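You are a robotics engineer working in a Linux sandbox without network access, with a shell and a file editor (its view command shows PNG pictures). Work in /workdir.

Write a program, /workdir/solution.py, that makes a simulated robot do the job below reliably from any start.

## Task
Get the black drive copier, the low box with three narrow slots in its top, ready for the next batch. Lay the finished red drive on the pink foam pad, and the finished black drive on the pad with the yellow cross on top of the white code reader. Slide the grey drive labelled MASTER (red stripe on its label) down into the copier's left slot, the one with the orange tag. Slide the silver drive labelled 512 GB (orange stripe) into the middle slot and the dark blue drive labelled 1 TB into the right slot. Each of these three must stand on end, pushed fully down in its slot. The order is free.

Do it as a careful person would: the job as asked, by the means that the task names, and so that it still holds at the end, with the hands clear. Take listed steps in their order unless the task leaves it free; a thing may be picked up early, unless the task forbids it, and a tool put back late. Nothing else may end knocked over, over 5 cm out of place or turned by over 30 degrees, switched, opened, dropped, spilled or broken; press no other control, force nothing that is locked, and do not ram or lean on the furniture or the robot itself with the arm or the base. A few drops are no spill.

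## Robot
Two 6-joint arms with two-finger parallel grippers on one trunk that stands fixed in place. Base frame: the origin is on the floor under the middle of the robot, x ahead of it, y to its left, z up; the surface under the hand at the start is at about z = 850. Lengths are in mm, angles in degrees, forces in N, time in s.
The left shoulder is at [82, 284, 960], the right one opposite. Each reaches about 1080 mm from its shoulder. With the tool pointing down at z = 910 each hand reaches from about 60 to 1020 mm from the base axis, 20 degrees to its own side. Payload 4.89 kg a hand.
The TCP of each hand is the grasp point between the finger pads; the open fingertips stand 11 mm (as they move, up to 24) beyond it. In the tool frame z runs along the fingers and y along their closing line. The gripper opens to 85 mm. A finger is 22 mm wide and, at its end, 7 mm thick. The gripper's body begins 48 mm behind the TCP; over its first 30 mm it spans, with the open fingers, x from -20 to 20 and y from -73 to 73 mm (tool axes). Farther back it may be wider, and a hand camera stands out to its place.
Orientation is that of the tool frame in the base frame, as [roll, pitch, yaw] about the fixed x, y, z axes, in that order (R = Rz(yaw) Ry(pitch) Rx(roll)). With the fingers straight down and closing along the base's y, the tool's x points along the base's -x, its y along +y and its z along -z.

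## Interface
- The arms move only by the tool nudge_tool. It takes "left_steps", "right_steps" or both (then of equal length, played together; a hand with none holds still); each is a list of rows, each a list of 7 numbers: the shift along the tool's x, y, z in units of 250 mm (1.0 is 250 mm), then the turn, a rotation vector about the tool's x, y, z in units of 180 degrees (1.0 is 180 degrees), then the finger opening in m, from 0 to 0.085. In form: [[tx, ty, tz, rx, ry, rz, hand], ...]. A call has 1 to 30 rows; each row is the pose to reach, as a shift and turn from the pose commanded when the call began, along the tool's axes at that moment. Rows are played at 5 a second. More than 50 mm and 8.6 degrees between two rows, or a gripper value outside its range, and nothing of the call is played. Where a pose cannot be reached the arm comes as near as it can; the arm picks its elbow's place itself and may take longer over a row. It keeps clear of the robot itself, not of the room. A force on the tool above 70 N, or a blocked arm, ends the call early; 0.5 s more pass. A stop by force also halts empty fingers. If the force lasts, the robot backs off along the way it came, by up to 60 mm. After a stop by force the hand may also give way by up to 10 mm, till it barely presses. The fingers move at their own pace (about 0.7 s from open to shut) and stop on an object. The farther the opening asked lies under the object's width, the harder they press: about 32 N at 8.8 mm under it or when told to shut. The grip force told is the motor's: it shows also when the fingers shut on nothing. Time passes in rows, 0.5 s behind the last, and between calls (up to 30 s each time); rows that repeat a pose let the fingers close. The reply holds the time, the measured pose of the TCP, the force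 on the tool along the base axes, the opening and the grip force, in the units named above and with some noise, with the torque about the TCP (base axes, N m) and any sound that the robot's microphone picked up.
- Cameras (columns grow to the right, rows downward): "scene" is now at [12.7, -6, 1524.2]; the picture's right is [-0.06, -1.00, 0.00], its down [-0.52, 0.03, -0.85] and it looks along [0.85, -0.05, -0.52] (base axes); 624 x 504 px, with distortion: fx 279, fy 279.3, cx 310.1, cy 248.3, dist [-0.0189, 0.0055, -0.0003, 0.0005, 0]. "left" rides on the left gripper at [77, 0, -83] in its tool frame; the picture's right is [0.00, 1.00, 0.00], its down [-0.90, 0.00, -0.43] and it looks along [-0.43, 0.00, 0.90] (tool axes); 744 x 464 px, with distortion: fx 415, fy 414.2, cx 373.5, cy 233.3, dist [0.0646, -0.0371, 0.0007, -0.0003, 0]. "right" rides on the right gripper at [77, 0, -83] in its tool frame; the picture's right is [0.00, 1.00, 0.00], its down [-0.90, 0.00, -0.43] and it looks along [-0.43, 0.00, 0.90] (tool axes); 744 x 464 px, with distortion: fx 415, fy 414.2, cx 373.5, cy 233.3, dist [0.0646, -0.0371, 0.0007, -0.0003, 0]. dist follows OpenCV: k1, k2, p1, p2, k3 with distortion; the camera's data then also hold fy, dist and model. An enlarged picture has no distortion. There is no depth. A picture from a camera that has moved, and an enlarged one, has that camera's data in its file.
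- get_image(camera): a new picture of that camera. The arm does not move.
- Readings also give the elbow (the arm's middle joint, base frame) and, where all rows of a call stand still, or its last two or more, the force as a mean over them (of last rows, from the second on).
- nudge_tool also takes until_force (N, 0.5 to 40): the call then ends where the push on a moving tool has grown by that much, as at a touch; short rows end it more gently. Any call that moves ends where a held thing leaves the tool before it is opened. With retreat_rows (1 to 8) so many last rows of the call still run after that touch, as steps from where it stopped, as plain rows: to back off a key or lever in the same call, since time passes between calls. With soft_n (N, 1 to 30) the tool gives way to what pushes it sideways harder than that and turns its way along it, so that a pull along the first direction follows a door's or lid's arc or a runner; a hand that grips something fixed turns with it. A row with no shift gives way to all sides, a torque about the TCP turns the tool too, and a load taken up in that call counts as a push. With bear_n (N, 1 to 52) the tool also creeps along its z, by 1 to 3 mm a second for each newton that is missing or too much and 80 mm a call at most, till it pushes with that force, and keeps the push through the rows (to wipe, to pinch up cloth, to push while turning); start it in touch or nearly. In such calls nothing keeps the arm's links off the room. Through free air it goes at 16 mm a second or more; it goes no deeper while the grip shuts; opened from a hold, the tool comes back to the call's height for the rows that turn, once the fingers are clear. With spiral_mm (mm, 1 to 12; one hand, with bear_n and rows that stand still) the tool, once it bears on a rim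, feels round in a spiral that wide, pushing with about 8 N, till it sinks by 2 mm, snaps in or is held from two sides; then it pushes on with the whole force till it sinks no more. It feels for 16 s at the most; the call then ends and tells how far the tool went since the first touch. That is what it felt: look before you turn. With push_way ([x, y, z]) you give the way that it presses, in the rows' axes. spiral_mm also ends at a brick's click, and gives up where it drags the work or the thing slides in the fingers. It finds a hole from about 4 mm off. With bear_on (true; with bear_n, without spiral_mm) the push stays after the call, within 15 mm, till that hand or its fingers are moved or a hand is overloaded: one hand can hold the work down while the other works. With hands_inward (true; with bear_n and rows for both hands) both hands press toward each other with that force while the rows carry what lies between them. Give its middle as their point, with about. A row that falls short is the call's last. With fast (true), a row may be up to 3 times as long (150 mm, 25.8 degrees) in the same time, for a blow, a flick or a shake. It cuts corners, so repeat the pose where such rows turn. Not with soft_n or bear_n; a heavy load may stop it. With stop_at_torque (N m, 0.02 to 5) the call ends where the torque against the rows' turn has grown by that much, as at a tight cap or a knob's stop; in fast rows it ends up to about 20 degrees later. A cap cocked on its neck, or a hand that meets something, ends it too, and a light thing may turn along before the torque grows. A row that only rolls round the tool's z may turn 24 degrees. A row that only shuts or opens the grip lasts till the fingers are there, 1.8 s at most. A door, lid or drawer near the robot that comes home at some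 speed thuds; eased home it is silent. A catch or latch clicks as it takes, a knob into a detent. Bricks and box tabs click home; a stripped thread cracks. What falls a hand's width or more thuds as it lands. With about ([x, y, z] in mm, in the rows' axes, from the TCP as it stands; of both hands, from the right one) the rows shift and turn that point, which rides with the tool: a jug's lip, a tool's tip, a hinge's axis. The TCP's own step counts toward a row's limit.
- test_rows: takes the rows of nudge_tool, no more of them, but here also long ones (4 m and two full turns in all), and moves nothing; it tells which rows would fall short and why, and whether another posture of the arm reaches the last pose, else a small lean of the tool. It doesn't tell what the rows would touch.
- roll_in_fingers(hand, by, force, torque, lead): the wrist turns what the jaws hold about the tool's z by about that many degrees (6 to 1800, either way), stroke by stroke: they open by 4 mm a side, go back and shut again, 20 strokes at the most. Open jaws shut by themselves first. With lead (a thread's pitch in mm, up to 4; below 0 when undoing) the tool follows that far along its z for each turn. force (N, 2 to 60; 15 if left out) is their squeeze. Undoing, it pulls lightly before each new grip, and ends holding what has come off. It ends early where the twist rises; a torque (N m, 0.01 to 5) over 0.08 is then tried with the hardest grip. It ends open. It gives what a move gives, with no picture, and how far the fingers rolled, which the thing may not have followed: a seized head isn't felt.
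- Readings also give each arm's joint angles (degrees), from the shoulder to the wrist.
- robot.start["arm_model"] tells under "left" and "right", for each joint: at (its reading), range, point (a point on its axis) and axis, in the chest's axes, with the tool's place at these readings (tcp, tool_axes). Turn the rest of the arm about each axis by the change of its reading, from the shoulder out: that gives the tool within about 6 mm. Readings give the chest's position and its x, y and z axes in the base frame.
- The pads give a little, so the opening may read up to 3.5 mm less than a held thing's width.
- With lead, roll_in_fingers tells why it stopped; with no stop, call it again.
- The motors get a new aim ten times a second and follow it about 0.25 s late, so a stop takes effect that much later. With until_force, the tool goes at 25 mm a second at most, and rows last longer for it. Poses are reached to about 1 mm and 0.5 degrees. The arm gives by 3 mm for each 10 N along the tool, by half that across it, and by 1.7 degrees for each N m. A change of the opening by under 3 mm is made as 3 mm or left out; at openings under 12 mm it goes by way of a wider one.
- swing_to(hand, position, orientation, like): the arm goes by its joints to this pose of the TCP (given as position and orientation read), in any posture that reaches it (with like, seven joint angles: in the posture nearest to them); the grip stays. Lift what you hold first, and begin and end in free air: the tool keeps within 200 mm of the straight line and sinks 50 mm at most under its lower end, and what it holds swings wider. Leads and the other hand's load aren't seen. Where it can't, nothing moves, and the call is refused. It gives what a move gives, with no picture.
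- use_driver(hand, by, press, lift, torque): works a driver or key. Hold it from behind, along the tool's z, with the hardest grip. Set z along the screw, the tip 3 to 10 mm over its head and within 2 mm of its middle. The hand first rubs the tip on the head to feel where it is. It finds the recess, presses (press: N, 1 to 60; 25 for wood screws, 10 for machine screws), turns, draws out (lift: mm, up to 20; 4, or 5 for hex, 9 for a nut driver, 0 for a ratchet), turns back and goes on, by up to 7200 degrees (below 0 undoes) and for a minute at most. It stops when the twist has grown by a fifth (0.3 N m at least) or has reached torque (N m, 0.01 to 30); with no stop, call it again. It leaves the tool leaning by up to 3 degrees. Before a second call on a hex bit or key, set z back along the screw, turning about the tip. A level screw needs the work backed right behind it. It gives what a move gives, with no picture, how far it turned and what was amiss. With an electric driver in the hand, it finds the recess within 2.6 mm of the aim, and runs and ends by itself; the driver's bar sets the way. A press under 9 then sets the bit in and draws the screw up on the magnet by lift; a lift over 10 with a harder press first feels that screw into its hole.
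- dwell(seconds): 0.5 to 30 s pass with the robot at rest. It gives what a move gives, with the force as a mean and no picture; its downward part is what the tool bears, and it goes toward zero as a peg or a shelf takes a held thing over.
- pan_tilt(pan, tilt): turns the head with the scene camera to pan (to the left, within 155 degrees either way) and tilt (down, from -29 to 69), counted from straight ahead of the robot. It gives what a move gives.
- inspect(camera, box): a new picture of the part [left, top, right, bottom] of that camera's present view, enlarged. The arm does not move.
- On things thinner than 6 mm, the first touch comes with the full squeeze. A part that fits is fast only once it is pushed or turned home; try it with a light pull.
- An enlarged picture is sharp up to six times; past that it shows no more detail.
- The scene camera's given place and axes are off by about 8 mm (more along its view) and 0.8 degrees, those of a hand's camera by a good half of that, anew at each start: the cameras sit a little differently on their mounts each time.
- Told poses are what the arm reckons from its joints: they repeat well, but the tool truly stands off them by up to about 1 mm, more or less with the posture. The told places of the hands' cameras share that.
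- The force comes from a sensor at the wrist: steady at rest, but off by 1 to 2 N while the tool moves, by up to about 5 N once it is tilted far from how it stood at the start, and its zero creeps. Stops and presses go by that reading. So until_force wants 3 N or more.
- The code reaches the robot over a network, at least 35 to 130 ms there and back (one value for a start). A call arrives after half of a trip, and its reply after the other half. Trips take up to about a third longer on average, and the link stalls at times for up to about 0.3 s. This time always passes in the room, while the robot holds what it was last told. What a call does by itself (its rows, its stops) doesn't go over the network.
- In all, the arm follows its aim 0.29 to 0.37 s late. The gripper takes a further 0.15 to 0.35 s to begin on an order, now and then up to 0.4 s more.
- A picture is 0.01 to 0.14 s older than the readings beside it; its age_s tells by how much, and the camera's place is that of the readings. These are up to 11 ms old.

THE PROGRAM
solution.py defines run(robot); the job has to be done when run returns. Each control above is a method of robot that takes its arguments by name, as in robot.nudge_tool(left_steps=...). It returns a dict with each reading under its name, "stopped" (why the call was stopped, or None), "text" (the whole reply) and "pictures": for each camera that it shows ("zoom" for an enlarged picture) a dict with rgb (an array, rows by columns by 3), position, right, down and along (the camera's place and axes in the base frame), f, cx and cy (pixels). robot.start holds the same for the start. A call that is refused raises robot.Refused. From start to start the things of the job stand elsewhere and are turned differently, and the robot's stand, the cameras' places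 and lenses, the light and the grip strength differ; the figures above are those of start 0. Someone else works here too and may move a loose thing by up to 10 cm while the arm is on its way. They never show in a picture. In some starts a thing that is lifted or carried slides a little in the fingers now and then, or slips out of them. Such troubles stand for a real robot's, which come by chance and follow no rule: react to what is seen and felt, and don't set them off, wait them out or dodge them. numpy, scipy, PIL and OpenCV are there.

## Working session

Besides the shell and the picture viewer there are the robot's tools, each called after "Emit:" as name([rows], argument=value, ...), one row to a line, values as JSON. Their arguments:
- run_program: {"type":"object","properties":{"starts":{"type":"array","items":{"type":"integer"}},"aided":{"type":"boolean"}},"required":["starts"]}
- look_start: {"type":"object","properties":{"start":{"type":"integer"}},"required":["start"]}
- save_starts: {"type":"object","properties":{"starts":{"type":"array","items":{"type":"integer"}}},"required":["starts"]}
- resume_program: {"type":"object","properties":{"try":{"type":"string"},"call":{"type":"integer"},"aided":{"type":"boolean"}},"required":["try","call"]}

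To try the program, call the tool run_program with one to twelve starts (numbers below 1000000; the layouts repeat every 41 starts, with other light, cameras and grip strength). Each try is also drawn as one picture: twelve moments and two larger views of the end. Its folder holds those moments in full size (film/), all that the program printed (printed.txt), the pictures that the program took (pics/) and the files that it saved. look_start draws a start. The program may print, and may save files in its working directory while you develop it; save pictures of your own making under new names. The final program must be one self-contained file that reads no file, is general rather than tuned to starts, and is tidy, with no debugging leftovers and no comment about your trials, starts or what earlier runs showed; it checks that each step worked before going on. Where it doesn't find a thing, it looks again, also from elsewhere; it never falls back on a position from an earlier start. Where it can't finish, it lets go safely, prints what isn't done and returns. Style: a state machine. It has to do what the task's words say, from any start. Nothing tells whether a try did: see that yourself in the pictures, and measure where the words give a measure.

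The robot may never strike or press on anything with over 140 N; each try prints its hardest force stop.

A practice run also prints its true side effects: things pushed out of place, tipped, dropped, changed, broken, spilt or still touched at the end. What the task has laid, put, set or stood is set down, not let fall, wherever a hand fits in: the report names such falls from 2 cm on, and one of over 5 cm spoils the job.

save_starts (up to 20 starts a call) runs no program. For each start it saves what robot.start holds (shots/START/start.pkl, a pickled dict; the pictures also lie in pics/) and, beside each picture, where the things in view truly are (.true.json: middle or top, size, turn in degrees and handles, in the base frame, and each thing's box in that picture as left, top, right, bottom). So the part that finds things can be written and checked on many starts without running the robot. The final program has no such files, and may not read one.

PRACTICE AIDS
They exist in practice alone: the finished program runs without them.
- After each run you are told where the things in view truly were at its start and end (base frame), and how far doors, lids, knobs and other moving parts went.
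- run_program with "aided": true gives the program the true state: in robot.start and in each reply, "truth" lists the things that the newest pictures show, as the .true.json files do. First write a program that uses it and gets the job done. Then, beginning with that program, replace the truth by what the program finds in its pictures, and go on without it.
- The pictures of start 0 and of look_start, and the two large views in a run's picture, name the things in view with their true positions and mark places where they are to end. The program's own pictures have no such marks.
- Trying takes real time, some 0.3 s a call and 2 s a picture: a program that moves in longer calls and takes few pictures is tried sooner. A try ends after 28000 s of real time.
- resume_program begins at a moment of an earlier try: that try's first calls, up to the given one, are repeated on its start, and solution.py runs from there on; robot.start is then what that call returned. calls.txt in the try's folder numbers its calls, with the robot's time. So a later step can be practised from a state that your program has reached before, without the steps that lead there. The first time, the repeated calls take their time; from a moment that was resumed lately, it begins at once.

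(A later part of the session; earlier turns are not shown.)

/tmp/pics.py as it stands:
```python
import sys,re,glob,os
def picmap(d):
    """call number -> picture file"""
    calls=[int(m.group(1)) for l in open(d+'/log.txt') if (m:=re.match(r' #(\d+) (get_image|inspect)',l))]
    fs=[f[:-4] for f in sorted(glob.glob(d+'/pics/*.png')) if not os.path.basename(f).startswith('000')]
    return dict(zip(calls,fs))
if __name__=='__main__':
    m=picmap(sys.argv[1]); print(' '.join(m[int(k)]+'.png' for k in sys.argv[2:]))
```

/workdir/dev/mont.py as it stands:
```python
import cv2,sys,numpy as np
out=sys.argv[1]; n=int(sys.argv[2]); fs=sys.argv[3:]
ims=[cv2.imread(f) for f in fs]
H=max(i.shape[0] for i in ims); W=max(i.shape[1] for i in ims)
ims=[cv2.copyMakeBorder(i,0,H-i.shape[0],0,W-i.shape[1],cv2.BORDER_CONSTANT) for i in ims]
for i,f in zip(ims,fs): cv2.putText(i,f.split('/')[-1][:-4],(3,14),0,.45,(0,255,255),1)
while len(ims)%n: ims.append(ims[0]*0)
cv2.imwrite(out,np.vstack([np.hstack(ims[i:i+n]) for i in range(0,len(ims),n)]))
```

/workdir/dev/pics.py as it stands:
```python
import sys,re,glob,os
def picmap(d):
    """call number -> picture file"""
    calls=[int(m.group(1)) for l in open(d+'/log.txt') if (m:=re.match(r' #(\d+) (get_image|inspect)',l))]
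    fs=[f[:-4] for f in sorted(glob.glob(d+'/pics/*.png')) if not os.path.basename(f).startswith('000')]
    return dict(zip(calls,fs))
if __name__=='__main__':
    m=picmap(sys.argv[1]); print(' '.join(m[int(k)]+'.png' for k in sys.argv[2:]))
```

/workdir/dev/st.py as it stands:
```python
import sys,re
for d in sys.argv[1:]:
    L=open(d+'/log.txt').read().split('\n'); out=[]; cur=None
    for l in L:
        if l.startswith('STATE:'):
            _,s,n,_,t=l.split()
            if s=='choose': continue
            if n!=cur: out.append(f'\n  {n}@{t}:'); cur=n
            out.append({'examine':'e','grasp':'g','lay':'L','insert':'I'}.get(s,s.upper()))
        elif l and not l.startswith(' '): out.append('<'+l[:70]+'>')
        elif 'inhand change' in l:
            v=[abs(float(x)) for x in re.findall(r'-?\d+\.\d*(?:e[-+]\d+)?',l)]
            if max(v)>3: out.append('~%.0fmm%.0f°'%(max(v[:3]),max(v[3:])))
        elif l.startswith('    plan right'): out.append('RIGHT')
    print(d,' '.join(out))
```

Emit:
run_program(starts=[1025,1029,1033,1036,1038,1039,1046,1051], aided=true)

```text
start 1025: the program ran to its end; ended at 30 s after 18 calls; force stops 0; side effects: none; picture: runs/020_start1025/film.png
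truly, at the start (base frame, mm): solid-state drive middle [863.0, 73.0, 935.0], turned -90.0 degrees; antistatic foam pad middle [668.0, -30.0, 863.0]; solid-state drive middle [863.0, -37.0, 935.0], turned -90.0 degrees; code reader pad top [685.0, -341.0, 912.0], turned -90.0 degrees; solid-state drive middle [611.0, 315.0, 855.0], turned 135.0 degrees; solid-state drive middle [669.0, 195.0, 855.0], turned -1.0 degrees; solid-state drive middle [627.0, 83.0, 855.0], turned 151.0 degrees; code reader scan button middle [609.0, -372.0, 886.0], slid to -0.0 (shut 0.0, open 2.0); pen middle [692.0, -136.0, 855.0], turned -4.0 degrees; drive copier power switch middle [764.0, -72.0, 885.0], turned to 7.0 degrees (shut -7.0, open 7.0); solvent dispenser middle [780.0, 314.0, 894.0], turned -90.0 degrees; drive copier mode dial middle [760.0, 107.0, 891.0], turned to -60.0 degrees (shut -60.0, open 60.0); cleanroom wiper middle [677.0, 459.0, 853.0], its own corners [[621.0, 510.0, 851.0], [619.0, 505.0, 851.0], [624.0, 503.0, 852.0], [631.0, 507.0, 854.0]], 30% lying open; test bench cards drawer middle [472.0, -159.0, 667.0], slid to 0.0 (shut 0.0, open 380.0)
truly, at the end (base frame, mm): solid-state drive middle [863.0, 73.0, 935.0], turned -90.0 degrees; antistatic foam pad middle [668.0, -30.0, 863.0]; solid-state drive middle [863.0, -37.0, 935.0], turned -90.0 degrees; code reader pad top [685.0, -341.0, 912.0], turned -90.0 degrees; solid-state drive middle [611.0, 315.0, 855.0], turned 135.0 degrees; drive copier source slot top [864.0, 183.0, 890.0], turned -90.0 degrees; solid-state drive middle [669.0, 195.0, 855.0], turned -1.0 degrees; solid-state drive middle [627.0, 83.0, 855.0], turned 151.0 degrees; drive copier mode dial middle [760.0, 107.0, 891.0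], turned to -60.0 degrees (shut -60.0, open 60.0); drive copier start button middle [767.0, 43.0, 896.0], slid to -0.0 (shut 0.0, open 2.0); drive copier stop button middle [767.0, 1.0, 896.0], slid to -0.0 (shut 0.0, open 2.0); drive copier power switch middle [764.0, -72.0, 885.0], turned to 7.0 degrees (shut -7.0, open 7.0); solvent dispenser middle [780.0, 314.0, 894.0], turned -90.0 degrees; desiccator nitrogen valve middle [847.0, 365.0, 900.0], turned to -0.0 degrees (shut 0.0, open 90.0); monitor middle [1074.0, -58.0, 1074.0], turned -90.0 degrees; pen middle [692.0, -136.0, 855.0], turned -4.0 degrees
truly, parts that move: code reader scan button slides from 0 (shut) to 2 (open) mm: -0 at the start, -0 to -0 on the way, -0 at the end; drive copier power switch turns from -7 (shut) to 7 (open) degrees: 7 at the start, 7 to 7 on the way, 7 at the end; drive copier mode dial turns from -60 (shut) to 60 (open) degrees: -60 at the start, -60 to -60 on the way, -60 at the end; test bench cards drawer slides from 0 (shut) to 380 (open) mm: 0 at the start, 0 to 0 on the way, 0 at the end; drive copier start button slides from 0 (shut) to 2 (open) mm: -0 at the start, -0 to -0 on the way, -0 at the end; drive copier stop button slides from 0 (shut) to 2 (open) mm: -0 at the start, -0 to -0 on the way, -0 at the end; desiccator nitrogen valve turns from 0 (shut) to 90 (open) degrees: -0 at the start, -0 to -0 on the way, -0 at the end; desiccator power switch turns from -7 (shut) to 7 (open) degrees: 7 at the start, 7 to 7 on the way, 7 at the end
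SURVEY (bench): too little was seen to calibrate the camera
Not in place: red, black, silver, blue, master

start 1029: the program ran to its end; ended at 664 s after 358 calls; force stops 0; side effects: none; picture: runs/020_start1029/film.png
truly, at the start (base frame, mm): solid-state drive middle [792.0, 143.0, 935.0], turned -84.0 degrees; antistatic foam pad middle [609.0, 19.0, 863.0]; solid-state drive middle [803.0, 34.0, 935.0], turned -84.0 degrees; code reader pad top [660.0, -287.0, 912.0], turned -84.0 degrees; solid-state drive middle [582.0, 363.0, 855.0], turned 25.0 degrees; solid-state drive middle [530.0, 248.0, 855.0], turned 4.0 degrees; solid-state drive middle [597.0, 139.0, 855.0], turned 6.0 degrees; solvent dispenser middle [683.0, 374.0, 894.0], turned -84.0 degrees; desiccator door middle [763.0, 566.0, 1114.0], turned to 0.0 degrees (shut 0.0, open 105.0); cleanroom wiper middle [565.0, 507.0, 853.0], its own corners [[504.0, 552.0, 851.0], [503.0, 546.0, 851.0], [508.0, 545.0, 852.0], [514.0, 549.0, 854.0]], 30% lying open; drive copier mode dial middle [685.0, 166.0, 891.0], turned to -60.0 degrees (shut -60.0, open 60.0); pen middle [644.0, -83.0, 855.0], turned 2.0 degrees; desiccator nitrogen valve middle [745.0, 431.0, 900.0], turned to -0.0 degrees (shut 0.0, open 90.0); drive copier power switch middle [710.0, -11.0, 885.0], turned to 7.0 degrees (shut -7.0, open 7.0); drive copier stop button middle [704.0, 61.0, 896.0], slid to -0.0 (shut 0.0, open 2.0); drive copier start button middle [700.0, 103.0, 896.0], slid to -0.0 (shut 0.0, open 2.0)
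truly, at the end (base frame, mm): solid-state drive middle [609.0, 19.0, 880.0], turned -172.0 degrees; antistatic foam pad middle [609.0, 19.0, 863.0]; solid-state drive middle [663.0, -287.0, 917.0], turned -85.0 degrees; code reader pad top [660.0, -287.0, 912.0], turned -84.0 degrees; solid-state drive middle [781.0, 253.0, 940.0], turned 13.0 degrees; drive copier source slot top [781.0, 253.0, 890.0], turned -84.0 degrees; solid-state drive middle [791.0, 143.0, 940.0], turned -62.0 degrees; drive copier middle slot top [792.0, 143.0, 890.0], turned -84.0 degrees; solid-state drive middle [803.0, 34.0, 940.0], turned 11.0 degrees; cleanroom wiper middle [565.0, 507.0, 853.0], its own corners [[504.0, 552.0, 851.0], [503.0, 546.0, 851.0], [508.0, 545.0, 852.0], [514.0, 549.0, 854.0]], 30% lying open; code reader scan button middle [588.0, -327.0, 886.0], slid to -0.0 (shut 0.0, open 2.0); desiccator door middle [763.0, 566.0, 1114.0], turned to 0.0 degrees (shut 0.0, open 105.0); memory card middle [518.0, 618.0, 852.0], turned -74.0 degrees; flash drive middle [574.0, 614.0, 855.0], turned -92.0 degrees; solvent dispenser middle [683.0, 374.0, 894.0], turned -84.0 degrees
truly, parts that move: desiccator door turns from 0 (shut) to 105 (open) degrees: 0 at the start, 0 to 0 on the way, 0 at the end; drive copier mode dial turns from -60 (shut) to 60 (open) degrees: -60 at the start, -60 to -59.9 on the way, -59.9 at the end; desiccator nitrogen valve turns from 0 (shut) to 90 (open) degrees: -0 at the start, -0 to -0 on the way, -0 at the end; drive copier power switch turns from -7 (shut) to 7 (open) degrees: 7 at the start, 7 to 7 on the way, 7 at the end; drive copier stop button slides from 0 (shut) to 2 (open) mm: -0 at the start, -0 to -0 on the way, -0 at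 the end; drive copier start button slides from 0 (shut) to 2 (open) mm: -0 at the start, -0 to -0 on the way, -0 at the end; code reader scan button slides from 0 (shut) to 2 (open) mm: -0 at the start, -0 to -0 on the way, -0 at the end; desiccator power switch turns from -7 (shut) to 7 (open) degrees: 7 at the start, 7 to 7 on the way, 7 at the end
FAULT red 8 of 22
LAY (red): the drive left the fingers
FAULT black 6 of 17
LAY (black): the drive left the fingers
LAY (silver): the drive left the fingers
FAULT silver 7 of 19
INSERT (silver): the drive left the fingers
FAULT blue 7 of 20
INSERT (blue): the drive left the fingers
FAULT master 7 of 19
INSERT (master): the drive left the fingers
All five drives are in place.

start 1033: the program ran to its end; ended at 627 s after 357 calls; force stops 0; side effects: none; picture: runs/020_start1033/film.png
truly, at the start (base frame, mm): solid-state drive middle [817.0, 178.0, 935.0], turned -85.0 degrees; antistatic foam pad middle [632.0, 56.0, 863.0]; solid-state drive middle [826.0, 68.0, 935.0], turned -85.0 degrees; code reader pad top [679.0, -251.0, 912.0], turned -85.0 degrees; solid-state drive middle [606.0, 415.0, 855.0], turned 90.0 degrees; solid-state drive middle [612.0, 280.0, 855.0], turned 4.0 degrees; solid-state drive middle [585.0, 160.0, 855.0], turned 25.0 degrees; pen middle [666.0, -47.0, 855.0], turned 1.0 degrees; solvent dispenser middle [711.0, 409.0, 894.0], turned -85.0 degrees; drive copier power switch middle [732.0, 24.0, 885.0], turned to 7.0 degrees (shut -7.0, open 7.0); code reader scan button middle [606.0, -290.0, 886.0], slid to -0.0 (shut 0.0, open 2.0); drive copier mode dial middle [710.0, 201.0, 891.0], turned to -60.0 degrees (shut -60.0, open 60.0); drive copier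 stop button middle [728.0, 97.0, 896.0], slid to -0.0 (shut 0.0, open 2.0); cleanroom wiper middle [595.0, 544.0, 853.0], its own corners [[534.0, 590.0, 851.0], [533.0, 584.0, 851.0], [538.0, 583.0, 852.0], [544.0, 587.0, 854.0]], 30% lying open; drive copier start button middle [724.0, 138.0, 896.0], slid to -0.0 (shut 0.0, open 2.0); desiccator door middle [793.0, 600.0, 1114.0], turned to 0.0 degrees (shut 0.0, open 105.0)
truly, at the end (base frame, mm): solid-state drive middle [632.0, 57.0, 880.0], turned 7.0 degrees; antistatic foam pad middle [632.0, 56.0, 863.0]; solid-state drive middle [676.0, -249.0, 917.0], turned -86.0 degrees; code reader pad top [679.0, -251.0, 912.0], turned -85.0 degrees; solid-state drive middle [807.0, 287.0, 940.0], turned -176.0 degrees; drive copier source slot top [807.0, 287.0, 890.0], turned -85.0 degrees; solid-state drive middle [817.0, 177.0, 940.0], turned 4.0 degrees; drive copier middle slot top [817.0, 178.0, 890.0], turned -85.0 degrees; solid-state drive middle [826.0, 67.0, 940.0], turned 5.0 degrees; cleanroom wiper middle [595.0, 544.0, 853.0], its own corners [[534.0, 590.0, 851.0], [533.0, 584.0, 851.0], [538.0, 583.0, 852.0], [544.0, 587.0, 854.0]], 30% lying open; code reader scan button middle [606.0, -290.0, 886.0], slid to -0.0 (shut 0.0, open 2.0); memory card middle [549.0, 656.0, 852.0], turned -75.0 degrees; desiccator door middle [793.0, 600.0, 1114.0], turned to 0.0 degrees (shut 0.0, open 105.0)
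truly, parts that move: drive copier power switch turns from -7 (shut) to 7 (open) degrees: 7 at the start, 7 to 7 on the way, 7 at the end; code reader scan button slides from 0 (shut) to 2 (open) mm: -0 at the start, -0 to -0 on the way, -0 at the end; drive copier mode dial turns from -60 (shut) to 60 (open) degrees: -60 at the start, -60 to -60 on the way, -60 at the end; drive copier stop button slides from 0 (shut) to 2 (open) mm: -0 at the start, -0 to -0 on the way, -0 at the end; drive copier start button slides from 0 (shut) to 2 (open) mm: -0 at the start, -0 to -0 on the way, -0 at the end; desiccator door turns from 0 (shut) to 105 (open) degrees: 0 at the start, 0 to 0 on the way, 0 at the end; desiccator nitrogen valve turns from 0 (shut) to 90 (open) degrees: -0 at the start, -0 to -0 on the way, -0 at the end; desiccator power switch turns from -7 (shut) to 7 (open) degrees: 7 at the start, 7 to 7 on the way, 7 at the end
FAULT red 14 of 20
LAY (red): the drive left the fingers
FAULT black 15 of 23
LAY (black): the drive left the fingers
FAULT silver 9 of 19
INSERT (silver): the drive left the fingers
FAULT blue 4 of 20
INSERT (blue): the drive left the fingers
FAULT master 18 of 20
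INSERT (master): the drive left the fingers
All five drives are in place.

start 1036: the program ran to its end; ended at 566 s after 253 calls; force stops 0; side effects: drive was dropped, not set down; solid-state drive was let fall 11 cm into its place; picture: runs/020_start1036/film.png
truly, at the start (base frame, mm): solid-state drive middle [855.0, 44.0, 935.0], turned -96.0 degrees; antistatic foam pad middle [651.0, -40.0, 863.0]; solid-state drive middle [844.0, -65.0, 935.0], turned -96.0 degrees; code reader pad top [638.0, -350.0, 912.0], turned -96.0 degrees; solid-state drive middle [644.0, 330.0, 855.0], turned -164.0 degrees; solid-state drive middle [641.0, 200.0, 855.0], turned -59.0 degrees; solid-state drive middle [611.0, 65.0, 855.0], turned -173.0 degrees; code reader scan button middle [559.0, -374.0, 886.0], slid to -0.0 (shut 0.0, open 2.0); pen middle [664.0, -147.0, 855.0], turned -10.0 degrees; drive copier power switch middle [743.0, -90.0, 885.0], turned to 7.0 degrees (shut -7.0, open 7.0); drive copier stop button middle [752.0, -18.0, 896.0], slid to -0.0 (shut 0.0, open 2.0); solvent dispenser middle [796.0, 292.0, 894.0], turned -96.0 degrees; drive copier start button middle [757.0, 23.0, 896.0], slid to -0.0 (shut 0.0, open 2.0); drive copier mode dial middle [755.0, 88.0, 891.0], turned to -60.0 degrees (shut -60.0, open 60.0); cleanroom wiper middle [707.0, 446.0, 853.0], its own corners [[656.0, 503.0, 851.0], [654.0, 497.0, 851.0], [658.0, 495.0, 852.0], [665.0, 498.0, 854.0]], 30% lying open
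truly, at the end (base frame, mm): solid-state drive middle [594.0, 154.0, 861.0], turned -174.0 degrees; antistatic foam pad middle [651.0, -39.0, 863.0]; solid-state drive middle [639.0, -350.0, 917.0], turned 174.0 degrees; code reader pad top [638.0, -350.0, 912.0], turned -96.0 degrees; solid-state drive middle [868.0, 154.0, 940.0], turned 174.0 degrees; drive copier source slot top [867.0, 154.0, 890.0], turned -96.0 degrees; solid-state drive middle [640.0, 204.0, 855.0], turned -58.0 degrees; drive copier middle slot top [855.0, 44.0, 890.0], turned -96.0 degrees; solid-state drive middle [843.0, -65.0, 940.0], turned -24.0 degrees; code reader scan button middle [559.0, -374.0, 886.0], slid to -0.0 (shut 0.0, open 2.0)
truly, parts that move: code reader scan button slides from 0 (shut) to 2 (open) mm: -0 at the start, -0 to -0 on the way, -0 at the end; drive copier power switch turns from -7 (shut) to 7 (open) degrees: 7 at the start, 7 to 7 on the way, 7 at the end; drive copier stop button slides from 0 (shut) to 2 (open) mm: -0 at the start, -0 to -0 on the way, -0 at the end; drive copier start button slides from 0 (shut) to 2 (open) mm: -0 at the start, -0 to -0 on the way, -0 at the end; drive copier mode dial turns from -60 (shut) to 60 (open) degrees: -60 at the start, -60 to -60 on the way, -60 at the end; desiccator nitrogen valve turns from 0 (shut) to 90 (open) degrees: -0 at the start, -0 to -0 on the way, -0 at the end; desiccator power switch turns from -7 (shut) to 7 (open) degrees: 7 at the start, 7 to 7 on the way, 7 at the end; test bench cards drawer slides from 0 (shut) to 380 (open) mm: 0 at the start, 0 to 0 on the way, 0 at the end
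LT black 14 of 24
LAY (black): the drive left the fingers
EXAMINE (silver): the camera cannot be brought there
EXAMINE (silver): the camera cannot be brought there
EXAMINE (silver): the camera cannot be brought there
EXAMINE (silver): the camera cannot be brought there
EXAMINE (silver): the camera cannot be brought there
EXAMINE (silver): the camera cannot be brought there
EXAMINE (silver): the camera cannot be brought there
EXAMINE (silver): the camera cannot be brought there
EXAMINE (silver): the camera cannot be brought there
EXAMINE (silver): the camera cannot be brought there
EXAMINE (silver): the camera cannot be brought there
EXAMINE (silver): the camera cannot be brought there
EXAMINE (silver): the camera cannot be brought there
FAULT blue 13 of 18
INSERT (blue): the drive left the fingers
FAULT master 4 of 19
INSERT (master): the drive left the fingers
Not in place: red, silver

start 1038: the program ran to its end; ended at 888 s after 471 calls; force stops 0; side effects: pen main was pushed out of place; picture: runs/020_start1038/film.png
truly, at the start (base frame, mm): solid-state drive middle [813.0, -1.0, 935.0], turned -94.0 degrees; antistatic foam pad middle [612.0, -93.0, 863.0]; solid-state drive middle [806.0, -111.0, 935.0], turned -94.0 degrees; code reader pad top [611.0, -403.0, 912.0], turned -94.0 degrees; solid-state drive middle [575.0, 247.0, 855.0], turned -163.0 degrees; solid-state drive middle [652.0, 113.0, 855.0], turned -15.0 degrees; solid-state drive middle [550.0, 10.0, 855.0], turned 82.0 degrees; code reader scan button middle [533.0, -430.0, 886.0], slid to -0.0 (shut 0.0, open 2.0); solvent dispenser middle [745.0, 244.0, 894.0], turned -94.0 degrees; cleanroom wiper middle [651.0, 396.0, 853.0], its own corners [[598.0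, 450.0, 851.0], [595.0, 444.0, 851.0], [600.0, 442.0, 852.0], [607.0, 446.0, 854.0]], 30% lying open; pen middle [630.0, -199.0, 855.0], turned -8.0 degrees; drive copier mode dial middle [712.0, 39.0, 891.0], turned to -60.0 degrees (shut -60.0, open 60.0); desiccator door middle [855.0, 421.0, 1114.0], turned to 0.0 degrees (shut 0.0, open 105.0); desiccator nitrogen valve middle [815.0, 291.0, 900.0], turned to -0.0 degrees (shut 0.0, open 90.0); drive copier power switch middle [706.0, -140.0, 885.0], turned to 7.0 degrees (shut -7.0, open 7.0); memory card middle [622.0, 513.0, 852.0], turned -84.0 degrees
truly, at the end (base frame, mm): solid-state drive middle [611.0, -91.0, 880.0], turned -2.0 degrees; antistatic foam pad middle [612.0, -93.0, 863.0]; solid-state drive middle [611.0, -400.0, 917.0], turned -94.0 degrees; code reader pad top [611.0, -403.0, 912.0], turned -94.0 degrees; solid-state drive middle [821.0, 109.0, 940.0], turned -4.0 degrees; drive copier source slot top [821.0, 109.0, 890.0], turned -94.0 degrees; solid-state drive middle [812.0, 0.0, 940.0], turned -104.0 degrees; drive copier middle slot top [813.0, -1.0, 890.0], turned -94.0 degrees; solid-state drive middle [806.0, -111.0, 940.0], turned -108.0 degrees; code reader scan button middle [533.0, -430.0, 886.0], slid to -0.0 (shut 0.0, open 2.0); memory card middle [622.0, 513.0, 852.0], turned -84.0 degrees; cleanroom wiper middle [649.0, 399.0, 853.0], its own corners [[593.0, 450.0, 851.0], [591.0, 445.0, 851.0], [594.0, 444.0, 852.0], [602.0, 448.0, 854.0]], 31% lying open
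truly, parts that move: code reader scan button slides from 0 (shut) to 2 (open) mm: -0 at the start, -0 to -0 on the way, -0 at the end; drive copier mode dial turns from -60 (shut) to 60 (open) degrees: -60 at the start, -60 to -60 on the way, -60 at the end; desiccator door turns from 0 (shut) to 105 (open) degrees: 0 at the start, 0 to 0 on the way, 0 at the end; desiccator nitrogen valve turns from 0 (shut) to 90 (open) degrees: -0 at the start, -0 to -0 on the way, -0 at the end; drive copier power switch turns from -7 (shut) to 7 (open) degrees: 7 at the start, 7 to 7 on the way, 7 at the end; drive copier stop button slides from 0 (shut) to 2 (open) mm: -0 at the start, -0 to -0 on the way, -0 at the end; drive copier start button slides from 0 (shut) to 2 (open) mm: -0 at the start, -0 to -0 on the way, -0 at the end; test bench cards drawer slides from 0 (shut) to 380 (open) mm: 0 at the start, 0 to 0 on the way, 0 at the end
FAULT red 8 of 20
LAY (red): the drive left the fingers
FAULT black 8 of 18
LAY (black): the drive left the fingers
GRASP (silver): the drive left the fingers
FAULT silver 11 of 19
INSERT (silver): the drive left the fingers
LAY (silver): the drive left the fingers
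LAY (silver): the drive left the fingers
FAULT blue 5 of 21
INSERT (blue): the drive left the fingers
INSERT (blue): the drive left the fingers
GRASP (master): the drive left the fingers
FAULT master 13 of 20
INSERT (master): the drive left the fingers
All five drives are in place.

start 1039: the program ran to its end; ended at 3307 s after 678 calls; force stops 0; side effects: drive was dropped, not set down; solid-state drive was let fall 7 cm into its place; picture: runs/020_start1039/film.png
truly, at the start (base frame, mm): solid-state drive middle [783.0, 213.0, 935.0], turned -84.0 degrees; antistatic foam pad middle [601.0, 87.0, 863.0]; solid-state drive middle [795.0, 104.0, 935.0], turned -84.0 degrees; code reader pad top [655.0, -219.0, 912.0], turned -84.0 degrees; solid-state drive middle [571.0, 465.0, 855.0], turned 14.0 degrees; solid-state drive middle [576.0, 311.0, 855.0], turned 5.0 degrees; solid-state drive middle [575.0, 191.0, 855.0], turned -112.0 degrees; solvent dispenser middle [672.0, 442.0, 894.0], turned -84.0 degrees; pen middle [637.0, -14.0, 855.0], turned 2.0 degrees; cleanroom wiper middle [553.0, 575.0, 853.0], its own corners [[491.0, 619.0, 851.0], [490.0, 613.0, 851.0], [495.0, 612.0, 852.0], [502.0, 617.0, 854.0]], 30% lying open; code reader scan button middle [583.0, -259.0, 886.0], slid to -0.0 (shut 0.0, open 2.0); drive copier mode dial middle [676.0, 235.0, 891.0], turned to -60.0 degrees (shut -60.0, open 60.0); drive copier power switch middle [702.0, 58.0, 885.0], turned to 7.0 degrees (shut -7.0, open 7.0); desiccator nitrogen valve middle [733.0, 501.0, 900.0], turned to -0.0 degrees (shut 0.0, open 90.0); desiccator door middle [750.0, 635.0, 1114.0], turned to 0.0 degrees (shut 0.0, open 105.0); drive copier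 stop button middle [696.0, 130.0, 896.0], slid to -0.0 (shut 0.0, open 2.0)
truly, at the end (base frame, mm): solid-state drive middle [547.0, 168.0, 864.0], turned 3.0 degrees; antistatic foam pad middle [600.0, 89.0, 863.0]; solid-state drive middle [653.0, -217.0, 917.0], turned -174.0 degrees; code reader pad top [655.0, -219.0, 912.0], turned -84.0 degrees; solid-state drive middle [771.0, 322.0, 940.0], turned 3.0 degrees; drive copier source slot top [771.0, 322.0, 890.0], turned -84.0 degrees; solid-state drive middle [783.0, 213.0, 940.0], turned 4.0 degrees; drive copier middle slot top [783.0, 213.0, 890.0], turned -84.0 degrees; solid-state drive middle [575.0, 192.0, 855.0], turned -113.0 degrees; cleanroom wiper middle [553.0, 575.0, 853.0], its own corners [[491.0, 619.0, 851.0], [490.0, 613.0, 851.0], [495.0, 612.0, 852.0], [502.0, 617.0, 854.0]], 30% lying open; desiccator door middle [750.0, 635.0, 1114.0], turned to 0.0 degrees (shut 0.0, open 105.0); code reader scan button middle [583.0, -259.0, 886.0], slid to -0.0 (shut 0.0, open 2.0); solvent dispenser middle [672.0, 442.0, 894.0], turned -84.0 degrees; memory card middle [505.0, 685.0, 852.0], turned -74.0 degrees; flash drive middle [561.0, 681.0, 855.0], turned -92.0 degrees
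truly, parts that move: code reader scan button slides from 0 (shut) to 2 (open) mm: -0 at the start, -0 to -0 on the way, -0 at the end; drive copier mode dial turns from -60 (shut) to 60 (open) degrees: -60 at the start, -60 to -60 on the way, -60 at the end; drive copier power switch turns from -7 (shut) to 7 (open) degrees: 7 at the start, 7 to 7 on the way, 7 at the end; desiccator nitrogen valve turns from 0 (shut) to 90 (open) degrees: -0 at the start, -0 to -0 on the way, -0 at the end; desiccator door turns from 0 (shut) to 105 (open) degrees: 0 at the start, 0 to 0 on the way, 0 at the end; drive copier stop button slides from 0 (shut) to 2 (open) mm: -0 at the start, -0 to -0 on the way, -0 at the end; drive copier start button slides from 0 (shut) to 2 (open) mm: -0 at the start, -0 to -0 on the way, -0 at the end; desiccator power switch turns from -7 (shut) to 7 (open) degrees: 7 at the start, 7 to 7 on the way, 7 at the end
FAULT red 14 of 22
LAY (red): the drive left the fingers
DRAG (red): the fingertips missed the drive
EXAMINE (red): the camera cannot be brought there
EXAMINE (red): the camera cannot be brought there
EXAMINE (red): the camera cannot be brought there
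FAULT black 9 of 23
LAY (black): the drive left the fingers
LAY (silver): the drive left the fingers
FAULT silver 13 of 19
INSERT (silver): the drive left the fingers
LAY (silver): the drive left the fingers
LAY (silver): the drive left the fingers
LAY (master): the drive left the fingers
FAULT master 6 of 20
INSERT (master): the drive left the fingers
Not in place: red, blue

start 1046: the program ran to its end; ended at 1025 s after 520 calls; force stops 0; side effects: none; picture: runs/020_start1046/film.png
truly, at the start (base frame, mm): solid-state drive middle [834.0, -17.0, 935.0], turned -95.0 degrees; antistatic foam pad middle [630.0, -104.0, 863.0]; solid-state drive middle [824.0, -127.0, 935.0], turned -95.0 degrees; code reader pad top [621.0, -414.0, 912.0], turned -95.0 degrees; solid-state drive middle [638.0, 212.0, 855.0], turned -5.0 degrees; solid-state drive middle [651.0, 120.0, 855.0], turned -6.0 degrees; solid-state drive middle [654.0, 4.0, 855.0], turned -40.0 degrees; solvent dispenser middle [772.0, 229.0, 894.0], turned -95.0 degrees; drive copier mode dial middle [734.0, 25.0, 891.0], turned to -60.0 degrees (shut -60.0, open 60.0); cleanroom wiper middle [682.0, 383.0, 853.0], its own corners [[630.0, 439.0, 851.0], [628.0, 434.0, 851.0], [632.0, 431.0, 852.0], [640.0, 435.0, 854.0]], 30% lying open; drive copier start button middle [736.0, -40.0, 896.0], slid to -0.0 (shut 0.0, open 2.0); pen middle [645.0, -211.0, 855.0], turned -9.0 degrees; drive copier power switch middle [723.0, -153.0, 885.0], turned to 7.0 degrees (shut -7.0, open 7.0); code reader scan button middle [543.0, -439.0, 886.0], slid to -0.0 (shut 0.0, open 2.0); desiccator nitrogen valve middle [843.0, 274.0, 900.0], turned to -0.0 degrees (shut 0.0, open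 90.0); drive copier stop button middle [732.0, -81.0, 896.0], slid to -0.0 (shut 0.0, open 2.0)
truly, at the end (base frame, mm): solid-state drive middle [628.0, -103.0, 880.0], turned -4.0 degrees; antistatic foam pad middle [630.0, -104.0, 863.0]; solid-state drive middle [623.0, -411.0, 917.0], turned -97.0 degrees; code reader pad top [621.0, -414.0, 912.0], turned -95.0 degrees; solid-state drive middle [845.0, 92.0, 940.0], turned -91.0 degrees; drive copier source slot top [844.0, 92.0, 890.0], turned -95.0 degrees; solid-state drive middle [834.0, -17.0, 940.0], turned -7.0 degrees; drive copier middle slot top [834.0, -17.0, 890.0], turned -95.0 degrees; solid-state drive middle [485.0, -186.0, 855.0], turned -5.0 degrees; code reader scan button middle [543.0, -439.0, 886.0], slid to -0.0 (shut 0.0, open 2.0); memory card middle [657.0, 501.0, 852.0], turned -85.0 degrees
truly, parts that move: drive copier mode dial turns from -60 (shut) to 60 (open) degrees: -60 at the start, -60 to -59.7 on the way, -59.7 at the end; drive copier start button slides from 0 (shut) to 2 (open) mm: -0 at the start, -0 to -0 on the way, -0 at the end; drive copier power switch turns from -7 (shut) to 7 (open) degrees: 7 at the start, 7 to 7 on the way, 7 at the end; code reader scan button slides from 0 (shut) to 2 (open) mm: -0 at the start, -0 to -0 on the way, -0 at the end; desiccator nitrogen valve turns from 0 (shut) to 90 (open) degrees: -0 at the start, -0 to -0 on the way, -0 at the end; drive copier stop button slides from 0 (shut) to 2 (open) mm: -0 at the start, -0 to -0 on the way, -0 at the end; desiccator power switch turns from -7 (shut) to 7 (open) degrees: 7 at the start, 7 to 7 on the way, 7 at the end; test bench cards drawer slides from 0 (shut) to 380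 (open) mm: 0 at the start, 0 to 0 on the way, 0 at the end
FAULT red 9 of 17
LAY (red): the drive left the fingers
LAY (red): the foam pad is not where it was
LAY (red): the drive left the fingers
LAY (red): the drive left the fingers
FAULT black 16 of 18
LAY (black): the drive left the fingers
LAY (silver): the drive left the fingers
FAULT silver 19 of 21
INSERT (silver): the drive left the fingers
FAULT blue 14 of 21
INSERT (blue): the drive left the fingers
LAY (master): the drive left the fingers
FAULT master 9 of 19
INSERT (master): the drive left the fingers
Not in place: blue

start 1051: the program ran to its end; ended at 967 s after 486 calls; force stops 0; side effects: foam main was pushed out of place; picture: runs/020_start1051/film.png
truly, at the start (base frame, mm): solid-state drive middle [780.0, -26.0, 935.0], turned -97.0 degrees; antistatic foam pad middle [574.0, -106.0, 863.0]; solid-state drive middle [766.0, -135.0, 935.0], turned -97.0 degrees; code reader pad top [556.0, -417.0, 912.0], turned -97.0 degrees; solid-state drive middle [617.0, 247.0, 855.0], turned -80.0 degrees; solid-state drive middle [601.0, 117.0, 855.0], turned -8.0 degrees; solid-state drive middle [537.0, 19.0, 855.0], turned 94.0 degrees; pen middle [586.0, -214.0, 855.0], turned -11.0 degrees; drive copier power switch middle [665.0, -158.0, 885.0], turned to 7.0 degrees (shut -7.0, open 7.0); drive copier stop button middle [676.0, -86.0, 896.0], slid to -0.0 (shut 0.0, open 2.0); code reader scan button middle [477.0, -439.0, 886.0], slid to -0.0 (shut 0.0, open 2.0); drive copier start button middle [681.0, -45.0, 896.0], slid to -0.0 (shut 0.0, open 2.0); drive copier mode dial middle [681.0, 20.0, 891.0], turned to -60.0 degrees (shut -60.0, open 60.0); solvent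 dispenser middle [725.0, 223.0, 894.0], turned -97.0 degrees
truly, at the end (base frame, mm): solid-state drive middle [507.0, -185.0, 880.0], turned 11.0 degrees; antistatic foam pad middle [508.0, -181.0, 863.0]; solid-state drive middle [558.0, -417.0, 917.0], turned -97.0 degrees; code reader pad top [556.0, -417.0, 912.0], turned -97.0 degrees; solid-state drive middle [794.0, 84.0, 940.0], turned -8.0 degrees; drive copier source slot top [793.0, 83.0, 890.0], turned -97.0 degrees; solid-state drive middle [780.0, -26.0, 940.0], turned 176.0 degrees; drive copier middle slot top [780.0, -26.0, 890.0], turned -97.0 degrees; solid-state drive middle [766.0, -135.0, 940.0], turned -7.0 degrees; code reader scan button middle [477.0, -439.0, 886.0], slid to -0.0 (shut 0.0, open 2.0); memory card middle [617.0, 498.0, 852.0], turned -87.0 degrees; cleanroom wiper middle [639.0, 379.0, 853.0], its own corners [[589.0, 436.0, 851.0], [586.0, 431.0, 851.0], [591.0, 428.0, 852.0], [598.0, 432.0, 854.0]], 30% lying open; flash module middle [624.0, 598.0, 851.0], turned -92.0 degrees
truly, parts that move: drive copier power switch turns from -7 (shut) to 7 (open) degrees: 7 at the start, 7 to 7 on the way, 7 at the end; drive copier stop button slides from 0 (shut) to 2 (open) mm: -0 at the start, -0 to -0 on the way, -0 at the end; code reader scan button slides from 0 (shut) to 2 (open) mm: -0 at the start, -0 to -0 on the way, -0 at the end; drive copier start button slides from 0 (shut) to 2 (open) mm: -0 at the start, -0 to -0 on the way, -0 at the end; drive copier mode dial turns from -60 (shut) to 60 (open) degrees: -60 at the start, -60 to -59.7 on the way, -60 at the end; desiccator nitrogen valve turns from 0 (shut) to 90 (open) degrees: -0 at the start, -0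 to -0 on the way, -0 at the end; desiccator power switch turns from -7 (shut) to 7 (open) degrees: 7 at the start, 7 to 7 on the way, 7 at the end; test bench cards drawer slides from 0 (shut) to 380 (open) mm: 0 at the start, 0 to 0 on the way, 0 at the end
FAULT red 15 of 22
LAY (red): the drive left the fingers
LAY (red): the drive left the fingers
FAULT black 16 of 18
LAY (black): the drive left the fingers
GRASP (silver): the drive left the fingers
GRASP (silver): the drive left the fingers
FAULT silver 10 of 19
INSERT (silver): the drive left the fingers
FAULT blue 16 of 21
INSERT (blue): the drive left the fingers
INSERT (blue): the drive left the fingers
INSERT (blue): the drive left the fingers
INSERT (blue): the drive left the fingers
LAY (master): the drive left the fingers
FAULT master 15 of 26
INSERT (master): the drive left the fingers
All five drives are in place.
```

```bash
cd /workdir; cut -c1-170 runs/020_start1025/log.txt | grep -v "None$"; python3 dev/mont.py /tmp/m.png 3 $(python3 dev/pics.py runs/020_start1025 6 8 10)
```

```text
STATE: survey None t 0
 #1 t2.6 l n10 [379.2, 462.0, 1200.4] [-179.9, 0.1, 180.0] F[1.0, -0.6, -1.2] g85.1/0.1  
 #2 t5.8 r n13 [379.7, -461.5, 1200.4] [179.8, 0.0, 180.0] F[0.9, 0.7, 0.7] g85.1/0.0  
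 #3 pan_tilt {'pan': 0, 'tilt': 44}
 #4 get_image {'camera': 'scene'}
 #5 inspect {'camera': 'scene', 'box': [132, 112, 488, 400]}
 #6 inspect {'camera': 'scene', 'box': [206, 154, 310, 238]}
    find tag [869.3 176.9 933.8] yaw -0.8 tilt 0.9 like 0.78 sup 1.00 
 #7 inspect {'camera': 'scene', 'box': [365, 187, 476, 277]}
 #8 inspect {'camera': 'scene', 'box': [159, 161, 352, 317]}
    label red [871.   67.6 936.8] yaw -90.9 tilt 0.2 like 0.90 sup 0.86 err [ 8.  -5.4  1.8] tyaw -90.0 ttilt 0
    label black [867.4 -42.4 937.9] yaw -90.8 tilt 0.2 like 0.95 sup 0.95 err [ 4.4 -5.4  2.9] tyaw -90.0 ttilt 0
    label silver [675.1 190.2 859.6] yaw -1.7 tilt 0.4 like 0.91 sup 1.00 err [ 6.1 -4.8  4.6] tyaw -1.0 ttilt 0
    label blue [632.   78.8 860.1] yaw 151.1 tilt 0.5 like 0.93 sup 1.00 err [ 5.  -4.2  5.1] tyaw 151.0 ttilt 0
    label master [617.  310.6 860.9] yaw 134.2 tilt 0.6 like 0.93 sup 0.88 err [ 6.  -4.4  5.9] tyaw 135.0 ttilt 0
 #9 t16.4 l n13 [665.4, 170.6, 1032.3] [-180.0, -10.1, 135.1] F[-0.4, 0.9, 0.2] g85.1/0.0  
 #10 get_image {'camera': 'left'}
    label silver [668.9 194.1 840.3] yaw -1.1 tilt 0.6 like 0.90 sup 0.95 err [ -0.1  -0.9 -14.7] tyaw -1.0 ttilt 0
    label blue [627.7  82.2 840.3] yaw 151.6 tilt 0.6 like 0.95 sup 0.98 err [  0.7  -0.8 -14.7] tyaw 151.0 ttilt 0
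 #11 t21.4 l n14 [662.3, 218.2, 1033.2] [179.8, -10.1, -130.2] F[-0.1, -1.0, -0.2] g85.1/0.0  
 #12 get_image {'camera': 'left'}
    label silver [670.3 195.  840. ] yaw -1.1 tilt 0.5 like 0.87 sup 0.93 err [  1.3   0.  -15. ] tyaw -1.0 ttilt 0
    label master [611.5 315.3 839.6] yaw 135.0 tilt 0.6 like 0.76 sup 0.98 err [  0.5   0.3 -15.4] tyaw 135.0 ttilt 0
 #13 t24.6 l n9 [691.9, 192.7, 930.0] [179.9, -14.8, -180.0] F[-0.3, -0.1, 1.3] g85.1/0.1  
 #14 get_image {'camera': 'left'}
    label silver [669.2 194.4 840.6] yaw -1.1 tilt 0.7 like 0.85 sup 0.98 err [  0.2  -0.6 -14.4] tyaw -1.0 ttilt 0
    label blue [628.   82.5 840.8] yaw 151.7 tilt 0.4 like 0.97 sup 1.00 err [  1.   -0.5 -14.2] tyaw 151.0 ttilt 0
    label master [610.4 314.6 840.6] yaw 135.0 tilt 0.6 like 0.71 sup 0.69 err [ -0.6  -0.4 -14.4] tyaw 135.0 ttilt 0
 #15 t27.6 l n8 [812.7, 85.2, 1092.9] [-180.0, 15.0, -160.0] F[0.8, 1.0, -1.0] g85.1/0.1  
 #16 get_image {'camera': 'left'}
    label red [870.2  75.  922.1] yaw -90.2 tilt 0.5 like 0.95 sup 1.00 err [  7.2   2.  -12.9] tyaw -90.0 ttilt 0
    label black [869.8 -34.9 922.9] yaw -90.2 tilt 0.4 like 0.97 sup 1.00 err [  6.8   2.1 -12.1] tyaw -90.0 ttilt 0
 #17 t30.4 l n8 [822.9, 106.7, 1038.5] [-179.8, 25.2, 160.3] F[0.7, -1.2, 0.4] g85.1/0.0  
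 #18 get_image {'camera': 'left'}
    label red [872.   69.7 923.4] yaw -90.3 tilt 0.6 like 0.94 sup 1.00 err [  9.   -3.3 -11.6] tyaw -90.0 ttilt 0
    label black [871.5 -40.3 923.7] yaw -90.3 tilt 0.6 like 0.96 sup 1.00 err [  8.5  -3.3 -11.3] tyaw -90.0 ttilt 0
SURVEY (bench): too little was seen to calibrate the camera
Not in place: red, black, silver, blue, master
```

View /tmp/m.png

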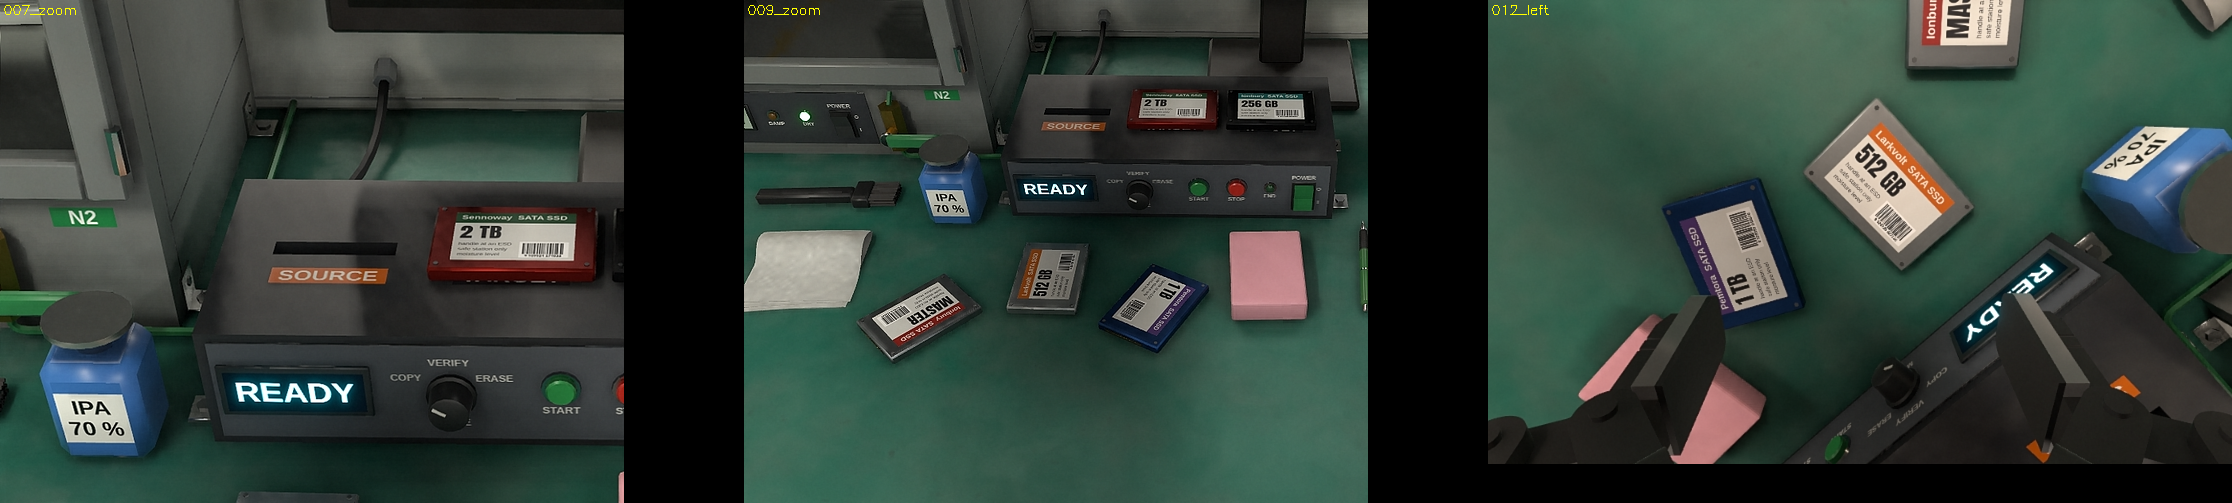

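```bash
cd /workdir && python3 - <<'EOF'
import glob,re,numpy as np
np.set_printoptions(precision=2,suppress=True)
H=[];S=[];T=[]
for d in sorted(glob.glob('runs/01[5-9]*')+glob.glob('runs/02*')):
    t=open(d+'/log.txt').read()
    a=[eval(m) for m in re.findall(r'adjust (\[.*?\])',t)]
    if len(a)>=2: H.append(a[0]);S.append(a[1])
    T.append(len(re.findall(r'find tag \[',t)))
H=np.array(H);S=np.array(S)
print(len(H),'hand',H.std(0),abs(H).max(0));print('head',S.std(0),abs(S).max(0)); print(T)
EOF
python3 dev/st.py runs/020_start10{36,38,39,46,51} | sed 's/: the drive left the fingers//g; s/<EXAMINE ([a-z]*): the camera cannot be brought there> RECOVER/<cam>/g; s/RECOVER SEARCH/RS/g'
```

```text
42 hand [2.41 2.64 4.37 0.29 0.24 0.27] [ 5.39  6.15 12.    0.69  0.49  0.96]
head [4.02 5.08 9.51 0.43 0.42 0.51] [ 9.75 14.88 20.12  1.41  0.97  1.13]
[4, 4, 3, 4, 3, 3, 4, 4, 3, 3, 4, 3, 4, 4, 4, 3, 4, 4, 3, 3, 4, 4, 4, 4, 4, 4, 4, 3, 3, 4, 3, 3, 4, 4, 3, 3, 4, 3, 3, 4, 4, 4, 4]
runs/020_start1036 
  None@0: SURVEY 
  red@28.8: e g L <FAULT red 10 of 22> <LAY (red)> RS e SEARCH e SEARCH e <cam> e <cam> e <cam> e <cam> e <cam> e <cam> e <cam> e <cam> e <cam> e <cam> e <cam> 
  black@150.7: e g L <FAULT black 14 of 24> <LAY (black)> RS e DRAG e g L ~3mm4° e g L 
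  silver@278.3: e SEARCH e <cam> e <cam> e <cam> e <cam> e <cam> e <cam> e <cam> e <cam> e <cam> e <cam> e <cam> e <cam> e <cam> 
  blue@292.2: e g L e g I <FAULT blue 13 of 18> <INSERT (blue)> RS e g L e g I PRESS 
  master@464.1: e g L e g I <FAULT master 4 of 19> <INSERT (master)> RS e g I PRESS CHECK <Not in place: red, silver>
runs/020_start1038 
  None@0: SURVEY 
  red@28.8: e g L <FAULT red 8 of 20> <LAY (red)> RS e g L ~4mm0° 
  black@100.5: e g L <FAULT black 8 of 18> <LAY (black)> RS e DRAG e DRAG e DRAG e g L e g L e g L 
  silver@272.4: e g L ~4mm0° e g <GRASP (silver)> RS e g I <FAULT silver 11 of 19> <INSERT (silver)> RS e g L <LAY (silver)> RS e g L <LAY (silver)> RS e g L e g L e g I ~5mm0° PRESS 
  blue@525.7: e g L e g I <FAULT blue 5 of 21> <INSERT (blue)> RS e g L e g I <INSERT (blue)> RS e g L e g I ~2mm3° PRESS 
  master@709.4: e g <GRASP (master)> RS e g L e g I <FAULT master 13 of 20> <INSERT (master)> RS e g L SEARCH e g I PRESS CHECK <All five drives are in place.>
runs/020_start1039 
  None@0: SURVEY 
  red@29.4: e g L <FAULT red 14 of 22> <LAY (red)> RS e e e SEARCH e DRAG <DRAG (red): the fingertips missed the drive> RECOVER e SEARCH e SEARCH e SEARCH e g e e SEARCH e <cam> e <cam> e <cam> 
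  black@1130.6: e g ~4mm0° L <FAULT black 9 of 23> <LAY (black)> RS e g L e g L 
  silver@1219.3: e g L <LAY (silver)> RS e g L e g I <FAULT silver 13 of 19> <INSERT (silver)> RS e g L SEARCH e g L e g L <LAY (silver)> RS e g L <LAY (silver)> RS e g L e g I PRESS 
  blue@1525.3: e SEARCH e SEARCH e g e SEARCH e g e SEARCH e SEARCH e SEARCH e g e SEARCH e SEARCH e SEARCH e SEARCH e SEARCH 
  master@3133.6: e g L <LAY (master)> RS e g L e g I <FAULT master 6 of 20> <INSERT (master)> RS e g L e g I PRESS CHECK <Not in place: red, blue>
runs/020_start1046 
  None@0: SURVEY 
  red@31.2: e g e e g L <FAULT red 9 of 17> <LAY (red)> RS e g L SEARCH e g L e g L <LAY (red): the foam pad is not where it was> RECOVER L <LAY (red)> RS e g L <LAY (red)> RS e g L 
  black@270.8: e g L <FAULT black 16 of 18> <LAY (black)> RS e g L 
  silver@341.8: e g L <LAY (silver)> RS e g I <FAULT silver 19 of 21> <INSERT (silver)> RS e g I PRESS 
  blue@465.0: e g L e g I <FAULT blue 14 of 21> <INSERT (blue)> RS e g L e g L e g L e g L e g L e g L e g L e g L e g L e g L e g L e g L 
  master@851.0: e g ~5mm0° L <LAY (master)> RS e g L e g I <FAULT master 9 of 19> <INSERT (master)> RS e g L e g I ~4mm1° PRESS CHECK <Not in place: blue>
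runs/020_start1051 
  None@0: SURVEY 
  red@29.9: e g L <FAULT red 15 of 22> <LAY (red)> RS e DRAG e g L <LAY (red)> RS e g L 
  black@159.4: e g L <FAULT black 16 of 18> <LAY (black)> RS e g L 
  silver@228.5: e g L e g <GRASP (silver)> RS e g <GRASP (silver)> RS e g I <FAULT silver 10 of 19> <INSERT (silver)> RS e DRAG e g L e g L e g L e g ~2mm4° I PRESS 
  blue@497.6: e g L e g I <FAULT blue 16 of 21> <INSERT (blue)> RS e g L e g I <INSERT (blue)> RS e g L e g I <INSERT (blue)> RS e g I <INSERT (blue)> RS e g L e g I PRESS 
  master@788.5: e g L <LAY (master)> RS e g I <FAULT master 15 of 26> <INSERT (master)> RS e g L e g I PRESS CHECK 
  red@930.4: SEARCH CHECK <All five drives are in place.>
```

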